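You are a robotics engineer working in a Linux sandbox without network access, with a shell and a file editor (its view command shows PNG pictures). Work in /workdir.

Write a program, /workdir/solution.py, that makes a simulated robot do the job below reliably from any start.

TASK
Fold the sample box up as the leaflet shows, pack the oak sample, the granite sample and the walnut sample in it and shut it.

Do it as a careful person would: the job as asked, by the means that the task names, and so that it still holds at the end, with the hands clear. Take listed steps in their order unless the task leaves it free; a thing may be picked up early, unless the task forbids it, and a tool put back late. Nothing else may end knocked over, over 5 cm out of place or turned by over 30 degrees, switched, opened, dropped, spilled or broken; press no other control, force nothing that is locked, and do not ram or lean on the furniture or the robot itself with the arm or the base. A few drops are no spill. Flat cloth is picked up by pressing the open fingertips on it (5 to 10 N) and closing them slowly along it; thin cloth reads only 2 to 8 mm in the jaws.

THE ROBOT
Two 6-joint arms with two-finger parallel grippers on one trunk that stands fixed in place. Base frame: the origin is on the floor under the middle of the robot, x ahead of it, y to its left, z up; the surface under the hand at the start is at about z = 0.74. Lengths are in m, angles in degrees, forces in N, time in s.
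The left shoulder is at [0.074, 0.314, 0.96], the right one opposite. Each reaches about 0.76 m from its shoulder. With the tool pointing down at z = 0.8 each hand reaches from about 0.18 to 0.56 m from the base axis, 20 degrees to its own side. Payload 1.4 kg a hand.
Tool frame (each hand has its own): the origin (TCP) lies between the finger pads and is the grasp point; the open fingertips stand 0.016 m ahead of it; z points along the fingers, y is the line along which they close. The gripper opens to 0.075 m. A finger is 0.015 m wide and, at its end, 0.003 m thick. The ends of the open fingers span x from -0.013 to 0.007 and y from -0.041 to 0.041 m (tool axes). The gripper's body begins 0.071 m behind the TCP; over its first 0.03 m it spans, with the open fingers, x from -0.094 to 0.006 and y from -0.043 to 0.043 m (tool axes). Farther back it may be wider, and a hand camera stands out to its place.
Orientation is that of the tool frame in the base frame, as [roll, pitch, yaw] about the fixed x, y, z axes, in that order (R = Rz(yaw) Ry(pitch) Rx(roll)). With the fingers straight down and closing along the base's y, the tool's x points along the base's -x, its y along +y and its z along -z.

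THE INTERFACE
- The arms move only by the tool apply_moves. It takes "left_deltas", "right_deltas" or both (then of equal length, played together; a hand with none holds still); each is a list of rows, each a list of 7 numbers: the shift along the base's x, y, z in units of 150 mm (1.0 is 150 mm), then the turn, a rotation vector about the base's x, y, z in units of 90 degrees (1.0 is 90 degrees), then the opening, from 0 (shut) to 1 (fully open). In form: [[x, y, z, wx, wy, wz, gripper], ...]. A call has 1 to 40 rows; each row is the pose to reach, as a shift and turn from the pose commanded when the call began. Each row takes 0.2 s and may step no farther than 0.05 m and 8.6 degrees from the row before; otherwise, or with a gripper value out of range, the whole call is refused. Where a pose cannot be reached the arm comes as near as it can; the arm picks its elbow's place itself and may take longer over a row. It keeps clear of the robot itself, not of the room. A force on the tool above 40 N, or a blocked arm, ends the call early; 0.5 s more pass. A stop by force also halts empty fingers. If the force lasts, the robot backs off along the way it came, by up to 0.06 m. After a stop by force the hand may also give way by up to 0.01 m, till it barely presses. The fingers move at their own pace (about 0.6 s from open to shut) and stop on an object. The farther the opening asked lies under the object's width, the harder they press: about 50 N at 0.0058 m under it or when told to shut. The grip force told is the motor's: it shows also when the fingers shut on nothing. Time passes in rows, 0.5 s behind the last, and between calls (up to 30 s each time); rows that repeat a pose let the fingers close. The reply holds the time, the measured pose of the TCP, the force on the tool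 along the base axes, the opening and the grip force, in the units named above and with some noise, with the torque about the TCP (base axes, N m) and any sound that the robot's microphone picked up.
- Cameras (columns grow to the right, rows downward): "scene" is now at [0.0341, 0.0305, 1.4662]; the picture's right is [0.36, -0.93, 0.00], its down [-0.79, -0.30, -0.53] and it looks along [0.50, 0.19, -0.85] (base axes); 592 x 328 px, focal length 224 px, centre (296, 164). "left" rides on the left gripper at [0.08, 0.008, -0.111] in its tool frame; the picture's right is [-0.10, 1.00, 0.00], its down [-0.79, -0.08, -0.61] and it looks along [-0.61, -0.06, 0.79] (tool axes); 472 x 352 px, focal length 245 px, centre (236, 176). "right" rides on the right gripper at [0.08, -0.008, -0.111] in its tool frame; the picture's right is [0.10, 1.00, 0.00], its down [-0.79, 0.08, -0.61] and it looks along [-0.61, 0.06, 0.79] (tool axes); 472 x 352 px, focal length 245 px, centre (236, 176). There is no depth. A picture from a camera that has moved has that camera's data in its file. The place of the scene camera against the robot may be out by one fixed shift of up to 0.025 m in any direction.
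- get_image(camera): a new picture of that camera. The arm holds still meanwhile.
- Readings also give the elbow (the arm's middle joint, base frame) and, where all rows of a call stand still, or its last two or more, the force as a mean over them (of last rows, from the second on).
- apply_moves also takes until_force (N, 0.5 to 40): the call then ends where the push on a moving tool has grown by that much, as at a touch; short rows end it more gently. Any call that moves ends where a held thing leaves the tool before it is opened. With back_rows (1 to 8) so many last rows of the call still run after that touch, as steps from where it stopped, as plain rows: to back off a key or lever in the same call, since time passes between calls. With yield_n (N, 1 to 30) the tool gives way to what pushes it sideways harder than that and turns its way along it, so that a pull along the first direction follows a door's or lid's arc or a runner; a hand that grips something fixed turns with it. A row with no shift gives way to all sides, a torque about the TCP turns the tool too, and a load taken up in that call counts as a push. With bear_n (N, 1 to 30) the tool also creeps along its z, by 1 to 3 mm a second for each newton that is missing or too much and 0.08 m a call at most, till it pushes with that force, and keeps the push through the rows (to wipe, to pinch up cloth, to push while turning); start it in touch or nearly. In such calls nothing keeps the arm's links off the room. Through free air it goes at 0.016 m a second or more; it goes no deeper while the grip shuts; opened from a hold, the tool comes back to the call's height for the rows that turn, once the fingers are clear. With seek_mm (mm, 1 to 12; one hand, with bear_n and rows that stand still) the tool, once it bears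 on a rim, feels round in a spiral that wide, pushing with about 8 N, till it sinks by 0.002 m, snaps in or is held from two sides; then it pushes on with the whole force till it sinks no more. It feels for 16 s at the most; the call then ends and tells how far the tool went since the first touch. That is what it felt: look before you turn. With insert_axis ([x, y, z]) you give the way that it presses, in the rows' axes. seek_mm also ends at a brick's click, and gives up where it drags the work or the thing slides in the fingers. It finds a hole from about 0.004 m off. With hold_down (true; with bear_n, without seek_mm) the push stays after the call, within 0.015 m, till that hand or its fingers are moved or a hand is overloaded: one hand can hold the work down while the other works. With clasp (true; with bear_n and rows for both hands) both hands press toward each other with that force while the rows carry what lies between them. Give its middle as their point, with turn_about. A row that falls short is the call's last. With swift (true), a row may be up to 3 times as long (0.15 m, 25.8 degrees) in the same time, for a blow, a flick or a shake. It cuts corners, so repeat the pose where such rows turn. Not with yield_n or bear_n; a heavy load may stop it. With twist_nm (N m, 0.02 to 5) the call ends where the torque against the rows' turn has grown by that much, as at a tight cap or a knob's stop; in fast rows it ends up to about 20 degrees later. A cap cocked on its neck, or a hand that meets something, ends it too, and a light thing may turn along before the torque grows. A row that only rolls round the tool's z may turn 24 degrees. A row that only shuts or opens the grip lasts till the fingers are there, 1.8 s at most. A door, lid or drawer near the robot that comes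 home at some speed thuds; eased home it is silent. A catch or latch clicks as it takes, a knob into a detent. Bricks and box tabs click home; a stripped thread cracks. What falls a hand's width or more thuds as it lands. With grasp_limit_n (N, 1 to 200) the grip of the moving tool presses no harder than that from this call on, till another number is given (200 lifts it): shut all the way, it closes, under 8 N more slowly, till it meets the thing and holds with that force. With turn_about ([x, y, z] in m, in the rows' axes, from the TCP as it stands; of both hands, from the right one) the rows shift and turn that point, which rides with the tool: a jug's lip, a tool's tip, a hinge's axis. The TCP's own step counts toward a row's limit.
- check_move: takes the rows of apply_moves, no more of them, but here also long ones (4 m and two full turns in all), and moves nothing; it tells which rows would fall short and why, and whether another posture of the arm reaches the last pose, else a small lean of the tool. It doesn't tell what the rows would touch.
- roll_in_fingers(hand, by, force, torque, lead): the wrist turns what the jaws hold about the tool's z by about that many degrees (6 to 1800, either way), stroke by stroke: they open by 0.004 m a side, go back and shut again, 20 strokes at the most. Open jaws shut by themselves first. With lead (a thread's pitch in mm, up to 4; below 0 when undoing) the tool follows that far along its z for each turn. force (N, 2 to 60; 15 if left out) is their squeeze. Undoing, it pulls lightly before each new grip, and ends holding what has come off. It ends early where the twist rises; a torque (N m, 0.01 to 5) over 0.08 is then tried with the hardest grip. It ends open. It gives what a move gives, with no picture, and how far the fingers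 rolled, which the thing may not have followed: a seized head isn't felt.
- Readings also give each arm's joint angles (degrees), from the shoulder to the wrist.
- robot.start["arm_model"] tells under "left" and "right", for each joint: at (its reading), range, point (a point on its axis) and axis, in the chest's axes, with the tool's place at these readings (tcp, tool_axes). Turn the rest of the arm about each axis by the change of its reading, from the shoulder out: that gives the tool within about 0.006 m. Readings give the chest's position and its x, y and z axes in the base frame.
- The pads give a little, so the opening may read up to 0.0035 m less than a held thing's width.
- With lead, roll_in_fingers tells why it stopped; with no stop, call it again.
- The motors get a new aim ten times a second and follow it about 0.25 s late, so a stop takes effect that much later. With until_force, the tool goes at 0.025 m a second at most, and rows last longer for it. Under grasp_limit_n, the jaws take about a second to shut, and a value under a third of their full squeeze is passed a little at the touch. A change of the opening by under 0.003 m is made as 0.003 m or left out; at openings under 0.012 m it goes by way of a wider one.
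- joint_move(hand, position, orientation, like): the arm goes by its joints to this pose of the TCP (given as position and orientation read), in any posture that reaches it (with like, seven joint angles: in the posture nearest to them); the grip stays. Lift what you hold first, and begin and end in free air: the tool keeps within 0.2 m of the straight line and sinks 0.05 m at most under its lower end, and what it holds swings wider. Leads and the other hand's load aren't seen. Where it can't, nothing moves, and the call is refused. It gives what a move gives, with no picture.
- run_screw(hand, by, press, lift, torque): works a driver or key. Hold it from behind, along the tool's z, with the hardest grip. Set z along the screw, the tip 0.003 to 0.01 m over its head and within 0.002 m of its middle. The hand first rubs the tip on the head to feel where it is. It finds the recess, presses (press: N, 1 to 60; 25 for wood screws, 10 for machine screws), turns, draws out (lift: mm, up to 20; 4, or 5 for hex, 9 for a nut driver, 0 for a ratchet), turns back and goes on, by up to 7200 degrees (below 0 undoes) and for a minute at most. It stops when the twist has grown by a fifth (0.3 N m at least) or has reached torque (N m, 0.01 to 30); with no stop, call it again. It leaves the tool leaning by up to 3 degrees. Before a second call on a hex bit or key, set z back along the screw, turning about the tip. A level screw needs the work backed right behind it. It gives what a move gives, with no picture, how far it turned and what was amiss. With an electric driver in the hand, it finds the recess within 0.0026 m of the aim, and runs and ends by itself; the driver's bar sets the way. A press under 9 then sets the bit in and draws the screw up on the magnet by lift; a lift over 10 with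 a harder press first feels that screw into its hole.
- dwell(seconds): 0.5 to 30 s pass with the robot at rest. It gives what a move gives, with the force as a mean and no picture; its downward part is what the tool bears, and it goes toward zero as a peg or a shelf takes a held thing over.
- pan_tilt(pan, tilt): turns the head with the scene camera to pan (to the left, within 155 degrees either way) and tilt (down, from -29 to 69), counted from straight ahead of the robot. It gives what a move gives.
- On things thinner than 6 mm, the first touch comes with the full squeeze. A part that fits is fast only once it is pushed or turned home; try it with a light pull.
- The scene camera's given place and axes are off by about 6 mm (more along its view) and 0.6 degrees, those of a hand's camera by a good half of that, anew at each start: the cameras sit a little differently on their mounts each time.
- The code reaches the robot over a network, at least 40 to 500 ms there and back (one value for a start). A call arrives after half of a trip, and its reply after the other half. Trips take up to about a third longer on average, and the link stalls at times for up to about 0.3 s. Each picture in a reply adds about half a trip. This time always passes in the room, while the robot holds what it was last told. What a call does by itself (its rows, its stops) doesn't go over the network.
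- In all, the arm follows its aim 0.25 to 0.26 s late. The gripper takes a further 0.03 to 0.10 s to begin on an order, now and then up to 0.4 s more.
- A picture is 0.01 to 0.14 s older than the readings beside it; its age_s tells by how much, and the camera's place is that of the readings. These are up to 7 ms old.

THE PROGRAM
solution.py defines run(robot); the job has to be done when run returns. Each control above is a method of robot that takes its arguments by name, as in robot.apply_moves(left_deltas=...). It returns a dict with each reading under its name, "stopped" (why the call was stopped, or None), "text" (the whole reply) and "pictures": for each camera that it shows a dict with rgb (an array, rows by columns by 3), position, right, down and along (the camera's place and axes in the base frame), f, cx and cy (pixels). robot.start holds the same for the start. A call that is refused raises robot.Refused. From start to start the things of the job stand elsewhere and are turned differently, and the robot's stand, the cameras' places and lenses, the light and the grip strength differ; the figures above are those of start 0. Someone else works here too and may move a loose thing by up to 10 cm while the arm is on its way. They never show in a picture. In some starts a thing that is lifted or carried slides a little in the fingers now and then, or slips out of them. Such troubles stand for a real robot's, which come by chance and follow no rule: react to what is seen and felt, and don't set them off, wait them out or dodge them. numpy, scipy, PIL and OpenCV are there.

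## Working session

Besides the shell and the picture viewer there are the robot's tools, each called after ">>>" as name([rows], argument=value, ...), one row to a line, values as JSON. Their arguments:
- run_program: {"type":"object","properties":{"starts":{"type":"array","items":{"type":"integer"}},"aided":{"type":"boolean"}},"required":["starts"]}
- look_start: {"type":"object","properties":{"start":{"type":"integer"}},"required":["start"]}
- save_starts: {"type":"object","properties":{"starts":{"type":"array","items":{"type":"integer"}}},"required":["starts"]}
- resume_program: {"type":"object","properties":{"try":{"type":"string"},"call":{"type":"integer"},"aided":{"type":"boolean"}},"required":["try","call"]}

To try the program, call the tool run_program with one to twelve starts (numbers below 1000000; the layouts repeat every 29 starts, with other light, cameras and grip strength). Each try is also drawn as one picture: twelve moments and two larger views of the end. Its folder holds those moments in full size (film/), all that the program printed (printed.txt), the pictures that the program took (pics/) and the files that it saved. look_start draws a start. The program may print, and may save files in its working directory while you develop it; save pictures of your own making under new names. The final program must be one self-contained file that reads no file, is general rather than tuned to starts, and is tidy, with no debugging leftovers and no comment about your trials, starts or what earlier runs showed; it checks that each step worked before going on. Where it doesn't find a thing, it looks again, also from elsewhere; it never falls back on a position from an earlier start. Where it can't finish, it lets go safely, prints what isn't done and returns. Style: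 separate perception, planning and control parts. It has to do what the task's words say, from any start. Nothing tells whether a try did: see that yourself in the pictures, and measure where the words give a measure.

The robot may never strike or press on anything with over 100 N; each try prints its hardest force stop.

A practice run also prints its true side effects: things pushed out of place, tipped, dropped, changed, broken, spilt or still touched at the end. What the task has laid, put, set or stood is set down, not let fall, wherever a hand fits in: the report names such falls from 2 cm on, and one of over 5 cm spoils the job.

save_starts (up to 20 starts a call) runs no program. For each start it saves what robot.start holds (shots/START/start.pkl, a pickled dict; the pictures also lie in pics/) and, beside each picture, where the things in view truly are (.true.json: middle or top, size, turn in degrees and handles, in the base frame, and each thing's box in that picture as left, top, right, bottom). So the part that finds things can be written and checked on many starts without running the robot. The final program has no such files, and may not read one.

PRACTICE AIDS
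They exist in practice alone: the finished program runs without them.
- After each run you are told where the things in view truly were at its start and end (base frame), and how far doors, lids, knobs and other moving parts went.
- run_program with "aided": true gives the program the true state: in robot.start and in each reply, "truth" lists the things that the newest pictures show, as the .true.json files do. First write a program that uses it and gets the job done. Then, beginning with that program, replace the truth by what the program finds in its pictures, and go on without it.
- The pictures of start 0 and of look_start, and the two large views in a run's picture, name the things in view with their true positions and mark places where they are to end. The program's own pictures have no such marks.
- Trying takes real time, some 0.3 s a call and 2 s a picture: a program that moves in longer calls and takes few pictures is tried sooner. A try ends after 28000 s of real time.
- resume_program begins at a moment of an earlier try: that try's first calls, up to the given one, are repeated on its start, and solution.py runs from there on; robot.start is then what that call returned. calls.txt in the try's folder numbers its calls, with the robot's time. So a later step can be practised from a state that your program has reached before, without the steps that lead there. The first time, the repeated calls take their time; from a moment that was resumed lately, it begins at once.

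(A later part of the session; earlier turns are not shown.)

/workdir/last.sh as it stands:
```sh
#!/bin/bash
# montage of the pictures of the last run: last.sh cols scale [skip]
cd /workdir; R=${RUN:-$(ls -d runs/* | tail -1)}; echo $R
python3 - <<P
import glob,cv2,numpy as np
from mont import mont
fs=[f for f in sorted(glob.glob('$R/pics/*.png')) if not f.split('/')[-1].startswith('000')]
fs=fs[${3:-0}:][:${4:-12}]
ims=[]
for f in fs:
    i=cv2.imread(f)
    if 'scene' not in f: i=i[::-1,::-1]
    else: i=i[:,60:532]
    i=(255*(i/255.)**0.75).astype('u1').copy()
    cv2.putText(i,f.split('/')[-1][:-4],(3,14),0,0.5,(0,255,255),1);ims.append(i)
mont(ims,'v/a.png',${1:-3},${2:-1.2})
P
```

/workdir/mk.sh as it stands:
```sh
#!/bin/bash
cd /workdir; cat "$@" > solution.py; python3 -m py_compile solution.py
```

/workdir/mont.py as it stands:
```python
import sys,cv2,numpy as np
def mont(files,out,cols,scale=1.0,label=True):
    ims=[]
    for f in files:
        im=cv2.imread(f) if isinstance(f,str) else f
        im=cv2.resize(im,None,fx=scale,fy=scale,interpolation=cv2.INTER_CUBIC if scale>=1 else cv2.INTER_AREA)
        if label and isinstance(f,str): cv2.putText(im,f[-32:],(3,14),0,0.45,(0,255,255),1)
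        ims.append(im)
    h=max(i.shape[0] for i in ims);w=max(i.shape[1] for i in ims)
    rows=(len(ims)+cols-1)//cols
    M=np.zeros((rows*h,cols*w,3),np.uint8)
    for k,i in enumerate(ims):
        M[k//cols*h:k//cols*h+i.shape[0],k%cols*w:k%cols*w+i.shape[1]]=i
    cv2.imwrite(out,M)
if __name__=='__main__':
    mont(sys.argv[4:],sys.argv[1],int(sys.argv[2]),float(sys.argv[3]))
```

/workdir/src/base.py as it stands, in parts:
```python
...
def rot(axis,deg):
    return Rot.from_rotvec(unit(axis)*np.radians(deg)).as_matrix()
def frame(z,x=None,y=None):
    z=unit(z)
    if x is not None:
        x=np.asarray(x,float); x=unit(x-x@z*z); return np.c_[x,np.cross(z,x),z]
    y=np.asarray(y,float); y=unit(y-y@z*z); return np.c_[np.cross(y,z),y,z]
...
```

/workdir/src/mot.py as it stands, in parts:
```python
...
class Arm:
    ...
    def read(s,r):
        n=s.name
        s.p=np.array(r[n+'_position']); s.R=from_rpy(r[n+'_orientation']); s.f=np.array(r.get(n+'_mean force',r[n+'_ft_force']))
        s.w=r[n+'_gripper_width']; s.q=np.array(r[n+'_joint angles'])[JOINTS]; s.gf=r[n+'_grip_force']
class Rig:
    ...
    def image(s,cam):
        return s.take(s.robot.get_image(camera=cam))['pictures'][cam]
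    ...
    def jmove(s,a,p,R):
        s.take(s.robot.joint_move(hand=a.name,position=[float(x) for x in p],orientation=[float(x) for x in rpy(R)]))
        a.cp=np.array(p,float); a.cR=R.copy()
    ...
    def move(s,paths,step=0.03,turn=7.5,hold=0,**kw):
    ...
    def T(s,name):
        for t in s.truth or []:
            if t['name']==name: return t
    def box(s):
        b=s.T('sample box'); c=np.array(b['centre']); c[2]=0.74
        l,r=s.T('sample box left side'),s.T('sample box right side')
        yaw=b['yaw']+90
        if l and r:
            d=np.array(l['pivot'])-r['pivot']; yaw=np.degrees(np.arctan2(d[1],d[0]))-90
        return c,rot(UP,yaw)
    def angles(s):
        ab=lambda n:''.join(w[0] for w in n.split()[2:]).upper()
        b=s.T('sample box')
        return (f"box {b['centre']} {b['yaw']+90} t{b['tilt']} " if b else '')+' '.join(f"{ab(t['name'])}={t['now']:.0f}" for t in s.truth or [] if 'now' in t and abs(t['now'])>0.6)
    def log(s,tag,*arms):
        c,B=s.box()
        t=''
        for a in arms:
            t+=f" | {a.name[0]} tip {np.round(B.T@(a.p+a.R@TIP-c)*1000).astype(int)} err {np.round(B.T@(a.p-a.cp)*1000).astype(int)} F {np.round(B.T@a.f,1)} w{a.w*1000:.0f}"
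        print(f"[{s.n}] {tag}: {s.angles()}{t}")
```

View /workdir/v/a.png

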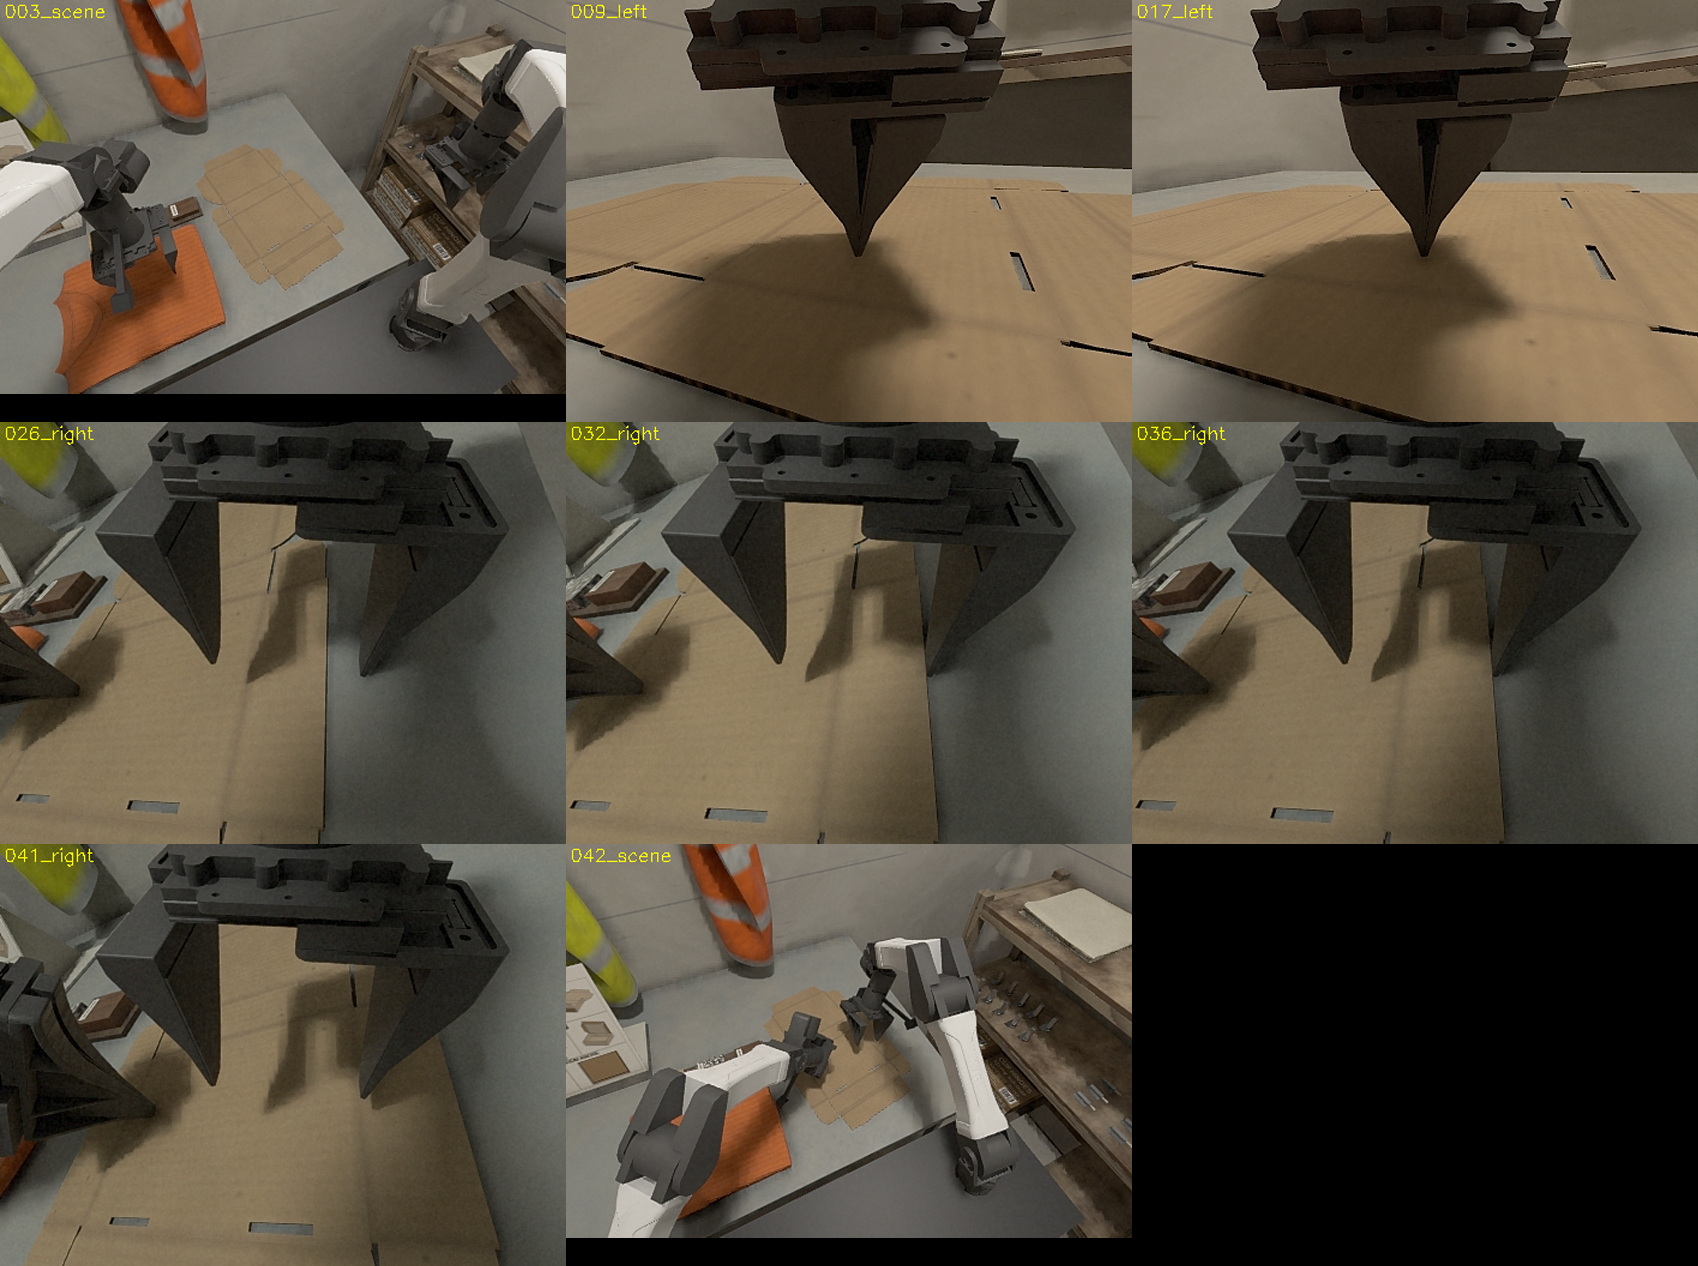

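```bash
cd /workdir; cat > exp/e3.py <<'E'
def run(robot):
    g=Rig(robot);L,Rr=g.L,g.Rt
    D=np.array([0,0,-1.])
    def tp(P,R,off=(0,0,0.016)): return P-R@np.array(off)
    L.g=0
    g.move({L:[(L.cp+[-0.008,0.008,-0.015],L.cR,0)]},hold=2); g.log('L',L)
    off=(0,-0.0375,0.016)
    for tilt,depth in [(0,22),(0,35),(-2,50),(10,35)]:
        c,B=g.box(); u,v=B[:,0],B[:,1]
        W=lambda a,b,h: c+B@np.array([a,b,h])/1000
        RR=rot(u,tilt+3)@frame(D,x=-u)
        g.jmove(Rr,tp(W(0,-170,60),RR,off),RR)
        g.move({Rr:[(tp(W(0,-170,-10),RR,off),RR)]},hold=2)
        b=-147+depth
        g.move({Rr:[(tp(W(0,b,-10),RR,off),RR)]},hold=2,step=0.005); g.log(f'tilt {tilt} depth {depth}',Rr)
        t=''
        for h in range(0,40,3):
            g.move({Rr:[(tp(W(0,b,h),RR,off),RR)]},step=0.003)
            a=g.T('sample box right side')['now']
            e=B.T@(Rr.p+Rr.R@off-c)*1000
            t+=f' {h}:{a:.0f}({e[1]:.0f},{e[2]:.0f})'
            if e[1]>-135 and a<5: break
        print(t); g.log('end',Rr); g.image('right')
        if a>10: break
        g.move({Rr:[(tp(W(0,-150,60),RR,off),RR)]})
E
./mk.sh src/base.py src/mot.py exp/e3.py
```

```text
(no output)
```

>>> resume_program(try="runs/007_start4", call=14, aided=true)

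```text
start 4: the program ran to its end; ended at 70 s after 34 calls; force stops 0; side effects: sample box is still touched; picture: runs/008_start4/film.png
truly, at the start (base frame, m): sample box middle [0.455, -0.202, 0.741], turned -80.0 degrees; oak sample middle [0.58, 0.24, 0.758], turned -178.0 degrees; sample box inside top [0.456, -0.201, 0.743], turned -80.0 degrees; granite sample middle [0.583, 0.134, 0.758], turned -178.0 degrees; walnut sample middle [0.587, 0.028, 0.758], turned -178.0 degrees; sample box front wall middle [0.355, -0.219, 0.741], turned to -0.0 degrees (shut 90.0, open 0.0); sample box wall top middle [0.327, -0.223, 0.741], turned to -0.0 degrees (shut 90.0, open 0.0); sample box inner wall middle [0.301, -0.228, 0.741], turned to -0.0 degrees (shut 90.0, open 0.0); orange work t-shirt middle [0.387, 0.173, 0.751], its own corners (two of the hem, then the upper outer ends) [[0.342, 0.33, 0.749], [0.434, 0.33, 0.75], [0.487, 0.228, 0.75], [0.286, 0.228, 0.75]], the middle of its top edge [0.387, 0.356, 0.742], 28% lying open; sample box right front ear middle [0.375, -0.343, 0.741], turned to -0.0 degrees (shut 90.0, open 0.0); sample box right side middle [0.476, -0.326, 0.741], turned to 0.0 degrees (shut 90.0, open 0.0); sample box left front ear middle [0.332, -0.095, 0.741], turned to -0.0 degrees (shut 90.0, open 0.0); sample box left side middle [0.433, -0.077, 0.741], turned to 0.0 degrees (shut 90.0, open 0.0); sample box back wall middle [0.555, -0.184, 0.741], turned to -0.0 degrees (shut 90.0, open 0.0); sample box right back ear middle [0.575, -0.309, 0.741], turned to 0.0 degrees (shut 90.0, open 0.0); sample box left back ear middle [0.533, -0.06, 0.741], turned to 0.0 degrees (shut 90.0, open 0.0)
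truly, at the end (base frame, m): sample box middle [0.465, -0.214, 0.741], turned -80.0 degrees; oak sample middle [0.58, 0.24, 0.758], turned -178.0 degrees; sample box inside top [0.467, -0.213, 0.743], turned -80.0 degrees; granite sample middle [0.583, 0.134, 0.758], turned -178.0 degrees; walnut sample middle [0.587, 0.028, 0.758], turned -178.0 degrees; sample box left side middle [0.444, -0.089, 0.742], turned to 0.2 degrees (shut 90.0, open 0.0); sample box right side middle [0.486, -0.338, 0.741], turned to -0.0 degrees (shut 90.0, open 0.0); sample box left back ear middle [0.543, -0.073, 0.742], turned to 0.0 degrees (shut 90.0, open 0.0); sample box left front ear middle [0.343, -0.107, 0.742], turned to 0.0 degrees (shut 90.0, open 0.0); sample box back wall middle [0.565, -0.197, 0.741], turned to 0.0 degrees (shut 90.0, open 0.0); sample box right back ear middle [0.585, -0.321, 0.742], turned to 0.0 degrees (shut 90.0, open 0.0); sample box right front ear middle [0.385, -0.355, 0.742], turned to 0.0 degrees (shut 90.0, open 0.0); sample box front wall middle [0.365, -0.231, 0.742], turned to 0.0 degrees (shut 90.0, open 0.0); sample box wall top middle [0.338, -0.235, 0.742], turned to -0.0 degrees (shut 90.0, open 0.0); sample box inner wall middle [0.311, -0.24, 0.742], turned to -0.0 degrees (shut 90.0, open 0.0); sample box left lid wing middle [0.643, -0.066, 0.742], turned to 0.2 degrees (shut 90.0, open 0.0)
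truly, parts that move: sample box front wall turns from 90 (shut) to 0 (open) degrees: -0 at the start, -0 to -0 on the way, 0 at the end; sample box wall top turns from 90 (shut) to 0 (open) degrees: -0 at the start, -0 to -0 on the way, -0 at the end; sample box inner wall turns from 90 (shut) to 0 (open) degrees: -0 at the start, -0 to -0 on the way, -0 at the end; sample box right front ear turns from 90 (shut) to 0 (open) degrees: -0 at the start, -0 to -0 on the way, 0 at the end; sample box right side turns from 90 (shut) to 0 (open) degrees: 0 at the start, 0 to 7.1 on the way, -0 at the end; sample box left front ear turns from 90 (shut) to 0 (open) degrees: -0 at the start, -0 to -0 on the way, 0 at the end; sample box left side turns from 90 (shut) to 0 (open) degrees: 0 at the start, 0 to 0.2 on the way, 0.2 at the end; sample box back wall turns from 90 (shut) to 0 (open) degrees: -0 at the start, -0 to -0 on the way, 0 at the end
[1] L: box [0.464, -0.213, 0.741] 10.0 t0  | l tip [ 4 54 17] err [  9 -14  15] F [ 0.6 -1.2 10.1] w0
[4] tilt 0 depth 22: box [0.465, -0.213, 0.741] 10.0 t0  | r tip [   4 -115    3] err [  5 -27  11] F [ 5.7 -7.   4. ] w74
 0:-0(-139,3) 3:-0(-137,3) 6:-0(-135,3)
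[7] end: box [0.465, -0.213, 0.741] 10.0 t0  | r tip [  2 -97   4] err [ 3 -9 -4] F [ 3.2 -0.9 -0.5] w75
[12] tilt 0 depth 35: box [0.465, -0.214, 0.741] 10.0 t0  | r tip [  8 -94   2] err [  8 -19  10] F [ 5.2 -4.4  3.6] w75
 0:-0(-126,3)
[13] end: box [0.465, -0.214, 0.741] 10.0 t0  | r tip [  6 -88   3] err [  5 -13   1] F [ 7.3 -2.9  0.1] w75
[18] tilt -2 depth 50: box [0.465, -0.214, 0.741] 10.0 t0  | r tip [  9 -80   3] err [  8 -20  13] F [ 4.3 -5.2  4.6] w74
 0:0(-103,3)
[19] end: box [0.465, -0.214, 0.741] 10.0 t0  | r tip [  5 -65   3] err [ 5 -6  2] F [ 1.8 -1.7  0.2] w75
[24] tilt 10 depth 35: box [0.465, -0.214, 0.741] 10.0 t0  | r tip [   5 -109    5] err [  4 -32   7] F [ 5.5 -7.7  3. ] w75
 0:0(-146,1) 3:0(-146,1) 6:0(-146,1) 9:2(-146,3) 12:4(-146,4) 15:5(-146,5) 18:7(-146,8) 21:-0(-131,11)
[32] end: box [0.465, -0.214, 0.741] 10.0 t0  | r tip [  0 -94  18] err [  0 -17 -12] F [ 2.6 -1.9 -3.1] w75
```

```bash
cd /workdir; cat > exp/e4.py <<'E'
def run(robot):
    g=Rig(robot);L,Rr=g.L,g.Rt
    D=np.array([0,0,-1.])
    def tp(P,R,off=(0,0,0.016)): return P-R@np.array(off)
    c,B=g.box(); u,v=B[:,0],B[:,1]
    W=lambda a,b,h: c+B@np.array([a,b,h])/1000
    def tips():
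        o=B.T@(Rr.p+Rr.R@[0,-Rr.w/2,0.016]-c)*1000; i=B.T@(Rr.p+Rr.R@[0,Rr.w/2,0.016]-c)*1000
        return f'o({o[1]:.0f},{o[2]:.1f}) i({i[1]:.0f},{i[2]:.1f}) w{Rr.w*1000:.1f} gf{Rr.gf:.0f} F{np.round(B.T@Rr.f,1)[1:]} tq{(B.T@g.last["right_wrist_torque"])[0]:.2f}'
    offo=(0,-0.0375,0.016);offi=(0,0.0375,0.016)
    RR=rot(u,8)@frame(D,x=-u)
    g.jmove(Rr,tp(W(0,-160,50),RR,offo),RR)
    g.move({Rr:[(tp(W(0,-160,-22),RR,offo),RR)]},hold=2,step=0.01); print('outer',tips())
    zo=(Rr.p+Rr.R@offo)[2]
    RR=rot(u,-8)@frame(D,x=-u)
    g.move({Rr:[(tp(W(0,-85,20),RR,offi),RR),(tp(W(0,-85,-19),RR,offi),RR)]},hold=2,step=0.01); print('inner',tips())
    zi=(Rr.p+Rr.R@offi)[2]
    t0=np.degrees((zi-zo)/0.075); print('t0',t0)
    RR=rot(u,t0+1)@frame(D,x=-u)
    g.move({Rr:[(tp(W(0,-85,20),RR,offi),RR),(tp(W(0,-85,-40),RR,offi),RR)]},hold=2,step=0.01); print('both',tips(),g.angles())
    g.move({Rr:[(Rr.cp,RR,0.7)]},hold=3,grasp_limit_n=14); print('shut',tips(),g.angles())
    g.image('right')
    piv=Rr.p+Rr.R@[0,Rr.w/2,0.016]; dz=Rr.cp-Rr.p; p0=Rr.p.copy()
    for a in (3,6,10,15,20,25,30,35):
        Q=rot(u,-a)
        g.move({Rr:[(piv+Q@(p0-piv)+dz,Q@RR,0.6)]},turn=2,hold=1); print(a,tips(),g.angles())
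    g.image('right')
    g.move({Rr:[(Rr.cp,Rr.cR,1)]},hold=3); print('open',tips(),g.angles())
E
./mk.sh src/base.py src/mot.py exp/e4.py
```

```text
(no output)
```

>>> resume_program(try="runs/007_start4", call=3, aided=true)

```text
start 4: the program ran to its end; ended at 33 s after 16 calls; force stops 0; side effects: sample box is still touched; picture: runs/009_start4/film.png
truly, at the start (base frame, m): sample box middle [0.455, -0.202, 0.741], turned -80.0 degrees; oak sample middle [0.58, 0.24, 0.758], turned -178.0 degrees; sample box inside top [0.456, -0.201, 0.743], turned -80.0 degrees; granite sample middle [0.583, 0.134, 0.758], turned -178.0 degrees; walnut sample middle [0.587, 0.028, 0.758], turned -178.0 degrees; sample box front wall middle [0.355, -0.219, 0.741], turned to -0.0 degrees (shut 90.0, open 0.0); sample box wall top middle [0.327, -0.223, 0.741], turned to -0.0 degrees (shut 90.0, open 0.0); sample box inner wall middle [0.301, -0.228, 0.741], turned to -0.0 degrees (shut 90.0, open 0.0); orange work t-shirt middle [0.387, 0.173, 0.751], its own corners (two of the hem, then the upper outer ends) [[0.342, 0.33, 0.749], [0.434, 0.33, 0.75], [0.487, 0.228, 0.75], [0.286, 0.228, 0.75]], the middle of its top edge [0.387, 0.356, 0.742], 28% lying open; sample box right front ear middle [0.375, -0.343, 0.741], turned to -0.0 degrees (shut 90.0, open 0.0); sample box right side middle [0.476, -0.326, 0.741], turned to 0.0 degrees (shut 90.0, open 0.0); sample box left front ear middle [0.332, -0.095, 0.741], turned to -0.0 degrees (shut 90.0, open 0.0); sample box left side middle [0.433, -0.077, 0.741], turned to 0.0 degrees (shut 90.0, open 0.0); sample box back wall middle [0.555, -0.184, 0.741], turned to -0.0 degrees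 (shut 90.0, open 0.0); sample box right back ear middle [0.575, -0.309, 0.741], turned to 0.0 degrees (shut 90.0, open 0.0); sample box left back ear middle [0.533, -0.06, 0.741], turned to 0.0 degrees (shut 90.0, open 0.0)
truly, at the end (base frame, m): sample box middle [0.455, -0.205, 0.741], turned -80.0 degrees; oak sample middle [0.58, 0.24, 0.758], turned -178.0 degrees; sample box inside top [0.457, -0.205, 0.743], turned -80.0 degrees; granite sample middle [0.583, 0.134, 0.758], turned -178.0 degrees; walnut sample middle [0.587, 0.028, 0.758], turned -178.0 degrees; sample box right side middle [0.477, -0.329, 0.742], turned to 0.6 degrees (shut 90.0, open 0.0); sample box right back ear middle [0.576, -0.312, 0.742], turned to 0.0 degrees (shut 90.0, open 0.0); sample box right front ear middle [0.376, -0.347, 0.742], turned to 0.0 degrees (shut 90.0, open 0.0); sample box back wall middle [0.555, -0.188, 0.742], turned to 0.0 degrees (shut 90.0, open 0.0); sample box front wall middle [0.356, -0.223, 0.742], turned to 0.0 degrees (shut 90.0, open 0.0); sample box wall top middle [0.328, -0.228, 0.742], turned to -0.0 degrees (shut 90.0, open 0.0); sample box right lid wing middle [0.673, -0.284, 0.742], turned to 0.0 degrees (shut 90.0, open 0.0); sample box inner wall middle [0.301, -0.232, 0.742], turned to -0.0 degrees (shut 90.0, open 0.0); orange work t-shirt middle [0.387, 0.173, 0.751], its own corners (two of the hem, then the upper outer ends) [[0.342, 0.33, 0.749], [0.434, 0.33, 0.75], [0.487, 0.228, 0.75], [0.286, 0.228, 0.75]], the middle of its top edge [0.387, 0.356, 0.742], 28% lying open; sample box lid middle [0.65, -0.171, 0.742], turned to -0.0 degrees (shut 90.0, open 0.0); sample box left side middle [0.433, -0.081, 0.742], turned to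 0.0 degrees (shut 90.0, open 0.0)
truly, parts that move: sample box front wall turns from 90 (shut) to 0 (open) degrees: -0 at the start, -0 to -0 on the way, 0 at the end; sample box wall top turns from 90 (shut) to 0 (open) degrees: -0 at the start, -0 to -0 on the way, -0 at the end; sample box inner wall turns from 90 (shut) to 0 (open) degrees: -0 at the start, -0 to -0 on the way, -0 at the end; sample box right front ear turns from 90 (shut) to 0 (open) degrees: -0 at the start, -0 to -0 on the way, 0 at the end; sample box right side turns from 90 (shut) to 0 (open) degrees: 0 at the start, 0 to 15.4 on the way, 0.6 at the end; sample box left front ear turns from 90 (shut) to 0 (open) degrees: -0 at the start, -0 to -0 on the way, -0 at the end; sample box left side turns from 90 (shut) to 0 (open) degrees: 0 at the start, 0 to 0 on the way, 0 at the end; sample box back wall turns from 90 (shut) to 0 (open) degrees: -0 at the start, -0 to -0 on the way, 0 at the end
outer o(-162,-0.7) i(-87,8.8) w74.8 gf0 F[1.2 7.7] tq-0.25
inner o(-161,12.1) i(-87,2.0) w74.8 gf0 F[-0.1  8. ] tq0.31
t0 2.0605954568562255
both o(-159,-2.5) i(-84,0.9) w74.8 gf0 F[ 3.5 16.1] tq-0.50 box [0.455, -0.202, 0.742] 10.0 t0 
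shut o(-152,-2.4) i(-98,0.0) w54.5 gf6 F[ 0.6 15.4] tq0.13 box [0.455, -0.205, 0.741] 10.0 t0 
3 o(-152,-1.0) i(-99,0.2) w53.1 gf9 F[-3.1 16.7] tq0.55 box [0.455, -0.205, 0.741] 10.0 t0 RS=1
6 o(-152,1.8) i(-99,0.2) w53.1 gf14 F[-1.5 15.7] tq0.59 box [0.455, -0.205, 0.741] 10.0 t0 RS=5
10 o(-152,6.0) i(-99,0.5) w52.8 gf14 F[-1.9 17.1] tq0.73 box [0.455, -0.205, 0.741] 10.0 t0 RS=10
15 o(-150,10.9) i(-99,0.6) w52.5 gf12 F[-0.4 17.2] tq0.75 box [0.455, -0.205, 0.741] 10.0 t0 RS=15
20 o(-146,14.7) i(-103,0.8) w44.9 gf0 F[ 1.3 16.4] tq0.41 box [0.455, -0.205, 0.741] 10.0 t0 
25 o(-144,19.1) i(-103,1.3) w44.9 gf0 F[ 1.8 15.6] tq0.35 box [0.455, -0.205, 0.741] 10.0 t0 
30 o(-142,22.9) i(-103,1.3) w44.7 gf0 F[ 2.1 15.6] tq0.37 box [0.455, -0.205, 0.741] 10.0 t0 
35 o(-139,27.1) i(-102,1.8) w44.7 gf0 F[ 2.4 13.8] tq0.33 box [0.455, -0.205, 0.741] 10.0 t0 
open o(-160,46.1) i(-101,1.0) w73.9 gf0 F[ 1.3 16. ] tq0.43 box [0.455, -0.205, 0.741] 10.0 t0
```

```bash
cd /workdir; python3 - <<'E'
s=open('exp/e4.py').read()
s=s.replace("(tp(W(0,-85,-40),RR,offi),RR)","(tp(W(0,-85,-58),RR,offi),RR)").replace("grasp_limit_n=14","grasp_limit_n=26").replace("(3,6,10,15,20,25,30,35)","(3,6,10,14,18,22,26,30,35,40,45)").replace("RR,0.6)]","RR,0.55)]").replace("RR,0.7)]","RR,0.55)]")
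open('exp/e4.py','w').write(s)
E
./mk.sh src/base.py src/mot.py exp/e4.py
```

```text
(no output)
```

>>> resume_program(try="runs/007_start4", call=3, aided=true)

```text
start 4: the program ran to its end; ended at 41 s after 19 calls; force stops 0; side effects: sample box is still touched; sample box right side is still touched; picture: runs/010_start4/film.png
truly, at the start (base frame, m): sample box middle [0.455, -0.202, 0.741], turned -80.0 degrees; oak sample middle [0.58, 0.24, 0.758], turned -178.0 degrees; sample box inside top [0.456, -0.201, 0.743], turned -80.0 degrees; granite sample middle [0.583, 0.134, 0.758], turned -178.0 degrees; walnut sample middle [0.587, 0.028, 0.758], turned -178.0 degrees; sample box front wall middle [0.355, -0.219, 0.741], turned to -0.0 degrees (shut 90.0, open 0.0); sample box wall top middle [0.327, -0.223, 0.741], turned to -0.0 degrees (shut 90.0, open 0.0); sample box inner wall middle [0.301, -0.228, 0.741], turned to -0.0 degrees (shut 90.0, open 0.0); orange work t-shirt middle [0.387, 0.173, 0.751], its own corners (two of the hem, then the upper outer ends) [[0.342, 0.33, 0.749], [0.434, 0.33, 0.75], [0.487, 0.228, 0.75], [0.286, 0.228, 0.75]], the middle of its top edge [0.387, 0.356, 0.742], 28% lying open; sample box right front ear middle [0.375, -0.343, 0.741], turned to -0.0 degrees (shut 90.0, open 0.0); sample box right side middle [0.476, -0.326, 0.741], turned to 0.0 degrees (shut 90.0, open 0.0); sample box left front ear middle [0.332, -0.095, 0.741], turned to -0.0 degrees (shut 90.0, open 0.0); sample box left side middle [0.433, -0.077, 0.741], turned to 0.0 degrees (shut 90.0, open 0.0); sample box back wall middle [0.555, -0.184, 0.741], turned to -0.0 degrees (shut 90.0, open 0.0); sample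 box right back ear middle [0.575, -0.309, 0.741], turned to 0.0 degrees (shut 90.0, open 0.0); sample box left back ear middle [0.533, -0.06, 0.741], turned to 0.0 degrees (shut 90.0, open 0.0)
truly, at the end (base frame, m): sample box middle [0.457, -0.205, 0.742], turned -80.0 degrees; oak sample middle [0.58, 0.24, 0.758], turned -178.0 degrees; sample box inside top [0.458, -0.205, 0.743], turned -80.0 degrees; granite sample middle [0.583, 0.134, 0.758], turned -178.0 degrees; walnut sample middle [0.587, 0.028, 0.758], turned -178.0 degrees; sample box right side middle [0.478, -0.329, 0.742], turned to 0.3 degrees (shut 90.0, open 0.0); sample box right back ear middle [0.578, -0.312, 0.742], turned to 0.1 degrees (shut 90.0, open 0.0); sample box right front ear middle [0.377, -0.347, 0.742], turned to 0.1 degrees (shut 90.0, open 0.0); sample box back wall middle [0.557, -0.188, 0.742], turned to 0.0 degrees (shut 90.0, open 0.0); sample box front wall middle [0.357, -0.222, 0.742], turned to 0.1 degrees (shut 90.0, open 0.0); sample box wall top middle [0.33, -0.227, 0.742], turned to -0.0 degrees (shut 90.0, open 0.0); sample box right lid wing middle [0.674, -0.285, 0.742], turned to 0.0 degrees (shut 90.0, open 0.0); sample box inner wall middle [0.303, -0.232, 0.742], turned to -0.0 degrees (shut 90.0, open 0.0); sample box lid middle [0.651, -0.171, 0.742], turned to -0.0 degrees (shut 90.0, open 0.0); orange work t-shirt middle [0.387, 0.173, 0.751], its own corners (two of the hem, then the upper outer ends) [[0.342, 0.33, 0.749], [0.434, 0.33, 0.75], [0.487, 0.228, 0.75], [0.286, 0.228, 0.75]], the middle of its top edge [0.387, 0.356, 0.742], 28% lying open; sample box left side middle [0.435, -0.081, 0.742], turned to 0.0 degrees (shut 90.0, open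 0.0)
truly, parts that move: sample box front wall turns from 90 (shut) to 0 (open) degrees: -0 at the start, -0 to 0.1 on the way, 0.1 at the end; sample box wall top turns from 90 (shut) to 0 (open) degrees: -0 at the start, -0 to -0 on the way, -0 at the end; sample box inner wall turns from 90 (shut) to 0 (open) degrees: -0 at the start, -0 to -0 on the way, -0 at the end; sample box right front ear turns from 90 (shut) to 0 (open) degrees: -0 at the start, -0 to 0.1 on the way, 0.1 at the end; sample box right side turns from 90 (shut) to 0 (open) degrees: 0 at the start, 0 to 13.7 on the way, 0.3 at the end; sample box left front ear turns from 90 (shut) to 0 (open) degrees: -0 at the start, -0 to -0 on the way, -0 at the end; sample box left side turns from 90 (shut) to 0 (open) degrees: 0 at the start, 0 to 0 on the way, 0 at the end; sample box back wall turns from 90 (shut) to 0 (open) degrees: -0 at the start, -0 to -0 on the way, 0 at the end
outer o(-161,-0.7) i(-87,9.0) w74.8 gf0 F[1.1 8. ] tq-0.24
inner o(-161,12.0) i(-87,1.9) w74.8 gf0 F[-0.4  8.3] tq0.33
t0 1.953492623562907
both o(-159,-3.6) i(-85,-1.0) w74.5 gf0 F[ 3.5 22.5] tq-0.59 box [0.455, -0.202, 0.741] 10.0 t0 
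shut o(-151,-3.3) i(-104,-1.1) w47.3 gf23 F[-1.1 22.1] tq0.45 box [0.456, -0.204, 0.742] 10.0 t0 
3 o(-151,-2.1) i(-104,-0.9) w47.3 gf23 F[-3.4 23.2] tq0.68 box [0.456, -0.204, 0.741] 10.0 t0 RS=2
6 o(-151,1.1) i(-104,-0.8) w47.0 gf22 F[-2.7 21.8] tq0.70 box [0.456, -0.204, 0.741] 10.0 t0 RS=5
10 o(-150,4.8) i(-106,-0.4) w45.2 gf15 F[-2.  23.7] tq0.84 box [0.456, -0.204, 0.741] 10.0 t0 RS=10
14 o(-150,8.2) i(-105,-0.4) w45.2 gf15 F[-0.  24.1] tq0.86 box [0.456, -0.204, 0.741] 10.0 t0 RS=14
18 o(-147,11.4) i(-107,-0.5) w41.8 gf0 F[ 1.6 22.4] tq0.47 box [0.456, -0.204, 0.742] 10.0 t0 
22 o(-146,15.1) i(-107,-0.1) w41.5 gf0 F[ 2.8 22.7] tq0.47 box [0.456, -0.204, 0.742] 10.0 t0 
26 o(-144,18.2) i(-107,-0.3) w41.5 gf0 F[ 4.2 22.2] tq0.45 box [0.456, -0.205, 0.742] 10.0 t0 
30 o(-143,21.2) i(-107,0.1) w41.5 gf0 F[ 3.6 20.4] tq0.42 box [0.456, -0.205, 0.742] 10.0 t0 
35 o(-140,24.4) i(-107,-0.2) w41.5 gf0 F[ 4.8 20.6] tq0.38 box [0.456, -0.205, 0.742] 10.0 t0 
40 o(-137,28.0) i(-107,0.4) w41.5 gf0 F[ 4.9 19.8] tq0.35 box [0.456, -0.205, 0.742] 10.0 t0 
45 o(-134,30.2) i(-107,-0.1) w41.2 gf0 F[ 4.3 18.2] tq0.30 box [0.457, -0.205, 0.742] 10.0 t0 
open o(-152,56.9) i(-106,-0.4) w73.7 gf0 F[ 4.1 20. ] tq0.52 box [0.457, -0.205, 0.742] 10.0 t0
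```

```bash
cd /workdir; cat > exp/e5.py <<'E'
def run(robot):
    g=Rig(robot);L,Rr=g.L,g.Rt
    D=np.array([0,0,-1.])
    def tp(P,R,off=(0,0,0.016)): return P-R@np.array(off)
    c,B=g.box(); u,v=B[:,0],B[:,1]
    W=lambda a,b,h: c+B@np.array([a,b,h])/1000
    offi=(0,-0.0375,0.016)
    RL=frame(-v*np.sin(0.9)+D*np.cos(0.9)+0.25*u,x=-u)
    g.move({L:[(L.cp,L.cR,0)]})
    g.jmove(L,tp(W(-50,190,80),RL),RL)
    RR=rot(u,1)@frame(D,x=-u)
    g.jmove(Rr,tp(W(30,85,50),RR,offi),RR)
    g.move({Rr:[(tp(W(30,85,-45),RR,offi),RR)]},hold=2,step=0.01); g.log('both',Rr)
    g.move({Rr:[(Rr.cp,RR,0.6)]},hold=3,grasp_limit_n=14); g.log('shut',Rr)
    piv=Rr.p+Rr.R@[0,-Rr.w/2,0.016]; dz=Rr.cp-Rr.p; p0=Rr.p.copy()
    for a in (6,11):
        Q=rot(u,a)
        g.move({Rr:[(piv+Q@(p0-piv)+dz,Q@RR,0.6)]},turn=2,hold=1); g.log(a,Rr)
    c,B=g.box()
    g.move({L:[(tp(W(-50,175,-2),RL),RL)]},hold=2,step=0.01); g.log('Ldown',L)
    g.move({L:[(tp(W(-50,130,-2),RL),RL)]},hold=2,step=0.005); g.log('Lin',L)
    g.image('left')
    g.move({Rr:[(Rr.cp,Rr.cR,1)]},hold=3); g.log('open',Rr)
    g.move({Rr:[(tp(W(30,85,50),RR,offi),RR)]}); g.log('Rup',Rr)
    g.image('left')
    g.move({Rr:[(tp(W(30,20,50),RR),RR,0),(tp(W(30,20,-55),RR),RR,0)]},hold=2,step=0.01); g.log('Rpress',Rr,L)
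    g.image('left')
    for b,h in [(135,15),(130,25),(125,35),(115,42),(105,46),(95,48),(85,48),(75,46)]:
        g.move({L:[(tp(W(-50,b,h),RL),RL)]},hold=2,step=0.005); g.log(f'{b},{h}',L)
    g.image('left');g.image('scene')
    for b,h in [(90,48),(105,48),(120,48),(140,48),(170,48)]:
        g.move({L:[(tp(W(-50,b,h),RL),RL)]},hold=2,step=0.005); g.log(f'{b},{h}',L)
E
./mk.sh src/base.py src/mot.py exp/e5.py
```

```text
(no output)
```

>>> resume_program(try="runs/007_start4", call=3, aided=true)

```text
start 4: the program ran to its end; ended at 65 s after 30 calls; force stops 0; side effects: sample box is still touched; picture: runs/011_start4/film.png
truly, at the start (base frame, m): sample box middle [0.455, -0.202, 0.741], turned -80.0 degrees; oak sample middle [0.58, 0.24, 0.758], turned -178.0 degrees; sample box inside top [0.456, -0.201, 0.743], turned -80.0 degrees; granite sample middle [0.583, 0.134, 0.758], turned -178.0 degrees; walnut sample middle [0.587, 0.028, 0.758], turned -178.0 degrees; sample box front wall middle [0.355, -0.219, 0.741], turned to -0.0 degrees (shut 90.0, open 0.0); sample box wall top middle [0.327, -0.223, 0.741], turned to -0.0 degrees (shut 90.0, open 0.0); sample box inner wall middle [0.301, -0.228, 0.741], turned to -0.0 degrees (shut 90.0, open 0.0); orange work t-shirt middle [0.387, 0.173, 0.751], its own corners (two of the hem, then the upper outer ends) [[0.342, 0.33, 0.749], [0.434, 0.33, 0.75], [0.487, 0.228, 0.75], [0.286, 0.228, 0.75]], the middle of its top edge [0.387, 0.356, 0.742], 28% lying open; sample box right front ear middle [0.375, -0.343, 0.741], turned to -0.0 degrees (shut 90.0, open 0.0); sample box right side middle [0.476, -0.326, 0.741], turned to 0.0 degrees (shut 90.0, open 0.0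); sample box left front ear middle [0.332, -0.095, 0.741], turned to -0.0 degrees (shut 90.0, open 0.0); sample box left side middle [0.433, -0.077, 0.741], turned to 0.0 degrees (shut 90.0, open 0.0); sample box back wall middle [0.555, -0.184, 0.741], turned to -0.0 degrees (shut 90.0, open 0.0); sample box right back ear middle [0.575, -0.309, 0.741], turned to 0.0 degrees (shut 90.0, open 0.0); sample box left back ear middle [0.533, -0.06, 0.741], turned to 0.0 degrees (shut 90.0, open 0.0)
truly, at the end (base frame, m): sample box middle [0.463, -0.214, 0.741], turned -76.0 degrees; oak sample middle [0.58, 0.24, 0.758], turned -178.0 degrees; sample box inside top [0.465, -0.214, 0.743], turned -76.0 degrees; granite sample middle [0.583, 0.134, 0.758], turned -178.0 degrees; walnut sample middle [0.587, 0.028, 0.758], turned -178.0 degrees; sample box back wall middle [0.561, -0.189, 0.741], turned to 0.0 degrees (shut 90.0, open 0.0); sample box left side middle [0.432, -0.092, 0.742], turned to 0.0 degrees (shut 90.0, open 0.0); sample box left front ear middle [0.332, -0.117, 0.742], turned to 0.1 degrees (shut 90.0, open 0.0); sample box left back ear middle [0.529, -0.067, 0.742], turned to 0.2 degrees (shut 90.0, open 0.0); sample box front wall middle [0.365, -0.239, 0.742], turned to 0.0 degrees (shut 90.0, open 0.0); sample box right side middle [0.494, -0.337, 0.742], turned to 0.0 degrees (shut 90.0, open 0.0); sample box wall top middle [0.338, -0.246, 0.742], turned to -0.0 degrees (shut 90.0, open 0.0); sample box lid middle [0.654, -0.165, 0.741], turned to -0.0 degrees (shut 90.0, open 0.0); sample box right back ear middle [0.592, -0.311, 0.742], turned to 0.0 degrees (shut 90.0, open 0.0); sample box left lid wing middle [0.628, -0.053, 0.742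], turned to 0.0 degrees (shut 90.0, open 0.0); sample box inner wall middle [0.311, -0.253, 0.742], turned to -0.0 degrees (shut 90.0, open 0.0)
truly, parts that move: sample box front wall turns from 90 (shut) to 0 (open) degrees: -0 at the start, -0 to -0 on the way, 0 at the end; sample box wall top turns from 90 (shut) to 0 (open) degrees: -0 at the start, -0 to -0 on the way, -0 at the end; sample box inner wall turns from 90 (shut) to 0 (open) degrees: -0 at the start, -0 to -0 on the way, -0 at the end; sample box right front ear turns from 90 (shut) to 0 (open) degrees: -0 at the start, -0 to -0 on the way, -0 at the end; sample box right side turns from 90 (shut) to 0 (open) degrees: 0 at the start, 0 to 0 on the way, 0 at the end; sample box left front ear turns from 90 (shut) to 0 (open) degrees: -0 at the start, -0 to 0.1 on the way, 0.1 at the end; sample box left side turns from 90 (shut) to 0 (open) degrees: 0 at the start, 0 to 0 on the way, 0 at the end; sample box back wall turns from 90 (shut) to 0 (open) degrees: -0 at the start, -0 to -0 on the way, 0 at the end
[4] both: box [0.455, -0.202, 0.741] 10.0 t0  | r tip [ 33 125   2] err [ 2  3 46] F [-8.5 -1.7 15.1] w75
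[5] shut: box [0.455, -0.201, 0.741] 10.0 t0  | r tip [ 34 123   2] err [ 4  2 46] F [-1.5  0.6 15. ] w62
[6] 6: box [0.455, -0.201, 0.741] 10.0 t0  | r tip [ 33 118   4] err [ 3 -3 45] F [-4.  -1.5 15.2] w46
[7] 11: box [0.455, -0.201, 0.741] 10.0 t0  | r tip [ 34 118   6] err [ 4 -3 45] F [ 5.1  0.2 16.4] w46
[8] Ldown: box [0.455, -0.201, 0.741] 10.0 t0  | l tip [-49 176  10] err [ 1  1 12] F [-3.5  7.8 10. ] w0
[9] Lin: box [0.461, -0.204, 0.741] 12.0 t0  | l tip [-36 143  12] err [13  7 14] F [-2.2 13.1 10.6] w0
[11] open: box [0.463, -0.215, 0.741] 14.0 t0  | r tip [ 40 133  13] err [ 5 -1 51] F [0.4 0.4 1.5] w74
[12] Rup: box [0.463, -0.215, 0.742] 14.0 t0  | r tip [ 34 135  49] err [-1 -1 -1] F [-4.6 -1.7 -1.4] w74
[14] Rpress: box [0.463, -0.214, 0.741] 14.0 t0  | r tip [32 31  0] err [ 5 -1 55] F [-5.8 -0.2 18.9] w0 | l tip [-39 145  12] err [ 5 -3 14] F [-1.5  4.   5.5] w0
[16] 135,15: box [0.463, -0.214, 0.741] 14.0 t0  | l tip [-43 151  13] err [ 1 -2 -2] F [ 1.9 -2.3 -4.2] w0
[17] 130,25: box [0.463, -0.214, 0.741] 14.0 t0  | l tip [-44 151  19] err [ 0  2 -6] F [ 1.1 -0.4 -3.2] w0
[18] 125,35: box [0.463, -0.214, 0.741] 14.0 t0  | l tip [-46 148  27] err [-2  4 -8] F [-0.1  1.2 -2.9] w0
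[19] 115,42: box [0.463, -0.214, 0.741] 14.0 t0  | l tip [-48 138  34] err [-3  4 -8] F [-0.1  0.8 -3.3] w0
[20] 105,46: box [0.463, -0.214, 0.741] 14.0 t0  | l tip [-48 126  40] err [-2  3 -6] F [-0.5  2.  -1.5] w0
[21] 95,48: box [0.463, -0.214, 0.741] 14.0 t0  | l tip [-47 115  48] err [0 2 0] F [-1.7  3.5  0.5] w0
[22] 85,48: box [0.463, -0.214, 0.741] 14.0 t0  | l tip [-45 103  54] err [2 0 6] F [-2.2  4.2  2.6] w0
[23] 75,46: box [0.463, -0.214, 0.741] 14.0 t0  | l tip [-48  94  51] err [1 1 5] F [-2.   4.9  2. ] w0
[26] 90,48: box [0.463, -0.214, 0.741] 14.0 t0  | l tip [-49 109  40] err [-1  1 -8] F [ 1.7 -3.5 -3.1] w0
[27] 105,48: box [0.463, -0.214, 0.741] 14.0 t0  | l tip [-47 123  41] err [-1  0 -7] F [ 2.1 -4.3 -3.2] w0
[28] 120,48: box [0.463, -0.214, 0.741] 14.0 t0  | l tip [-47 138  40] err [-2  0 -7] F [ 1.6 -3.6 -3. ] w0
[29] 140,48: box [0.463, -0.214, 0.741] 14.0 t0  | l tip [-44 159  41] err [-1  0 -6] F [ 1.9 -3.6 -2.3] w0
[30] 170,48: box [0.463, -0.214, 0.741] 14.0 t0  | l tip [-41 189  43] err [-1  1 -5] F [ 2.3 -3.8 -3.5] w0
```

```bash
cd /workdir; ./last.sh 3 1.1; head -9 $(ls -d runs/* | tail -1)/printed.txt
```

```text
runs/011_start4
[4] both: box [0.455, -0.202, 0.741] 10.0 t0  | r tip [ 33 125   2] err [ 2  3 46] F [-8.5 -1.7 15.1] w75
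[5] shut: box [0.455, -0.201, 0.741] 10.0 t0  | r tip [ 34 123   2] err [ 4  2 46] F [-1.5  0.6 15. ] w62
[6] 6: box [0.455, -0.201, 0.741] 10.0 t0  | r tip [ 33 118   4] err [ 3 -3 45] F [-4.  -1.5 15.2] w46
[7] 11: box [0.455, -0.201, 0.741] 10.0 t0  | r tip [ 34 118   6] err [ 4 -3 45] F [ 5.1  0.2 16.4] w46
[8] Ldown: box [0.455, -0.201, 0.741] 10.0 t0  | l tip [-49 176  10] err [ 1  1 12] F [-3.5  7.8 10. ] w0
[9] Lin: box [0.461, -0.204, 0.741] 12.0 t0  | l tip [-36 143  12] err [13  7 14] F [-2.2 13.1 10.6] w0
[11] open: box [0.463, -0.215, 0.741] 14.0 t0  | r tip [ 40 133  13] err [ 5 -1 51] F [0.4 0.4 1.5] w74
[12] Rup: box [0.463, -0.215, 0.742] 14.0 t0  | r tip [ 34 135  49] err [-1 -1 -1] F [-4.6 -1.7 -1.4] w74
[14] Rpress: box [0.463, -0.214, 0.741] 14.0 t0  | r tip [32 31  0] err [ 5 -1 55] F [-5.8 -0.2 18.9] w0 | l tip [-39 145  12] err [ 5 -3 14] F [-1.5  4.   5.5] w0
```

View /workdir/v/a.png

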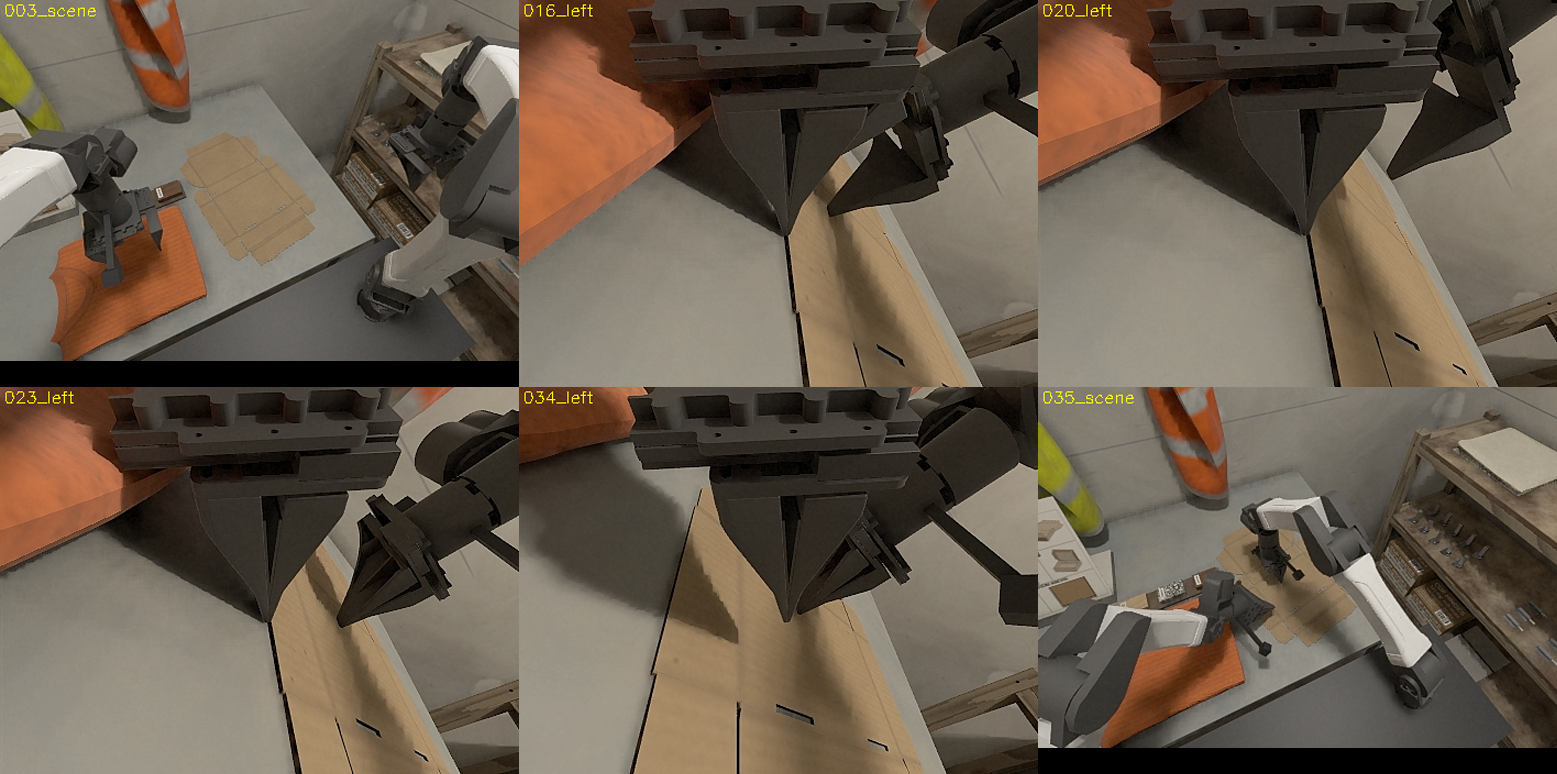

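```bash
cd /workdir; sed -i 's/RR=rot(u,1)@/RR=rot(u,-4)@/; s/for a in (6,11):/for a in (7,13):/; s/(tp(W(-50,175,-2),RL),RL)/(tp(W(-50,175,5),RL),RL)/; s/(tp(W(-50,130,-2),RL),RL)/(tp(W(-50,130,5),RL),RL)/; s/g.move({Rr:\[(Rr.cp,RR,0.6)\]},hold=3/g.move({Rr:[(Rr.cp,RR,0.6)]},hold=6/' exp/e5.py; ./mk.sh src/base.py src/mot.py exp/e5.py
```

```text
(no output)
```

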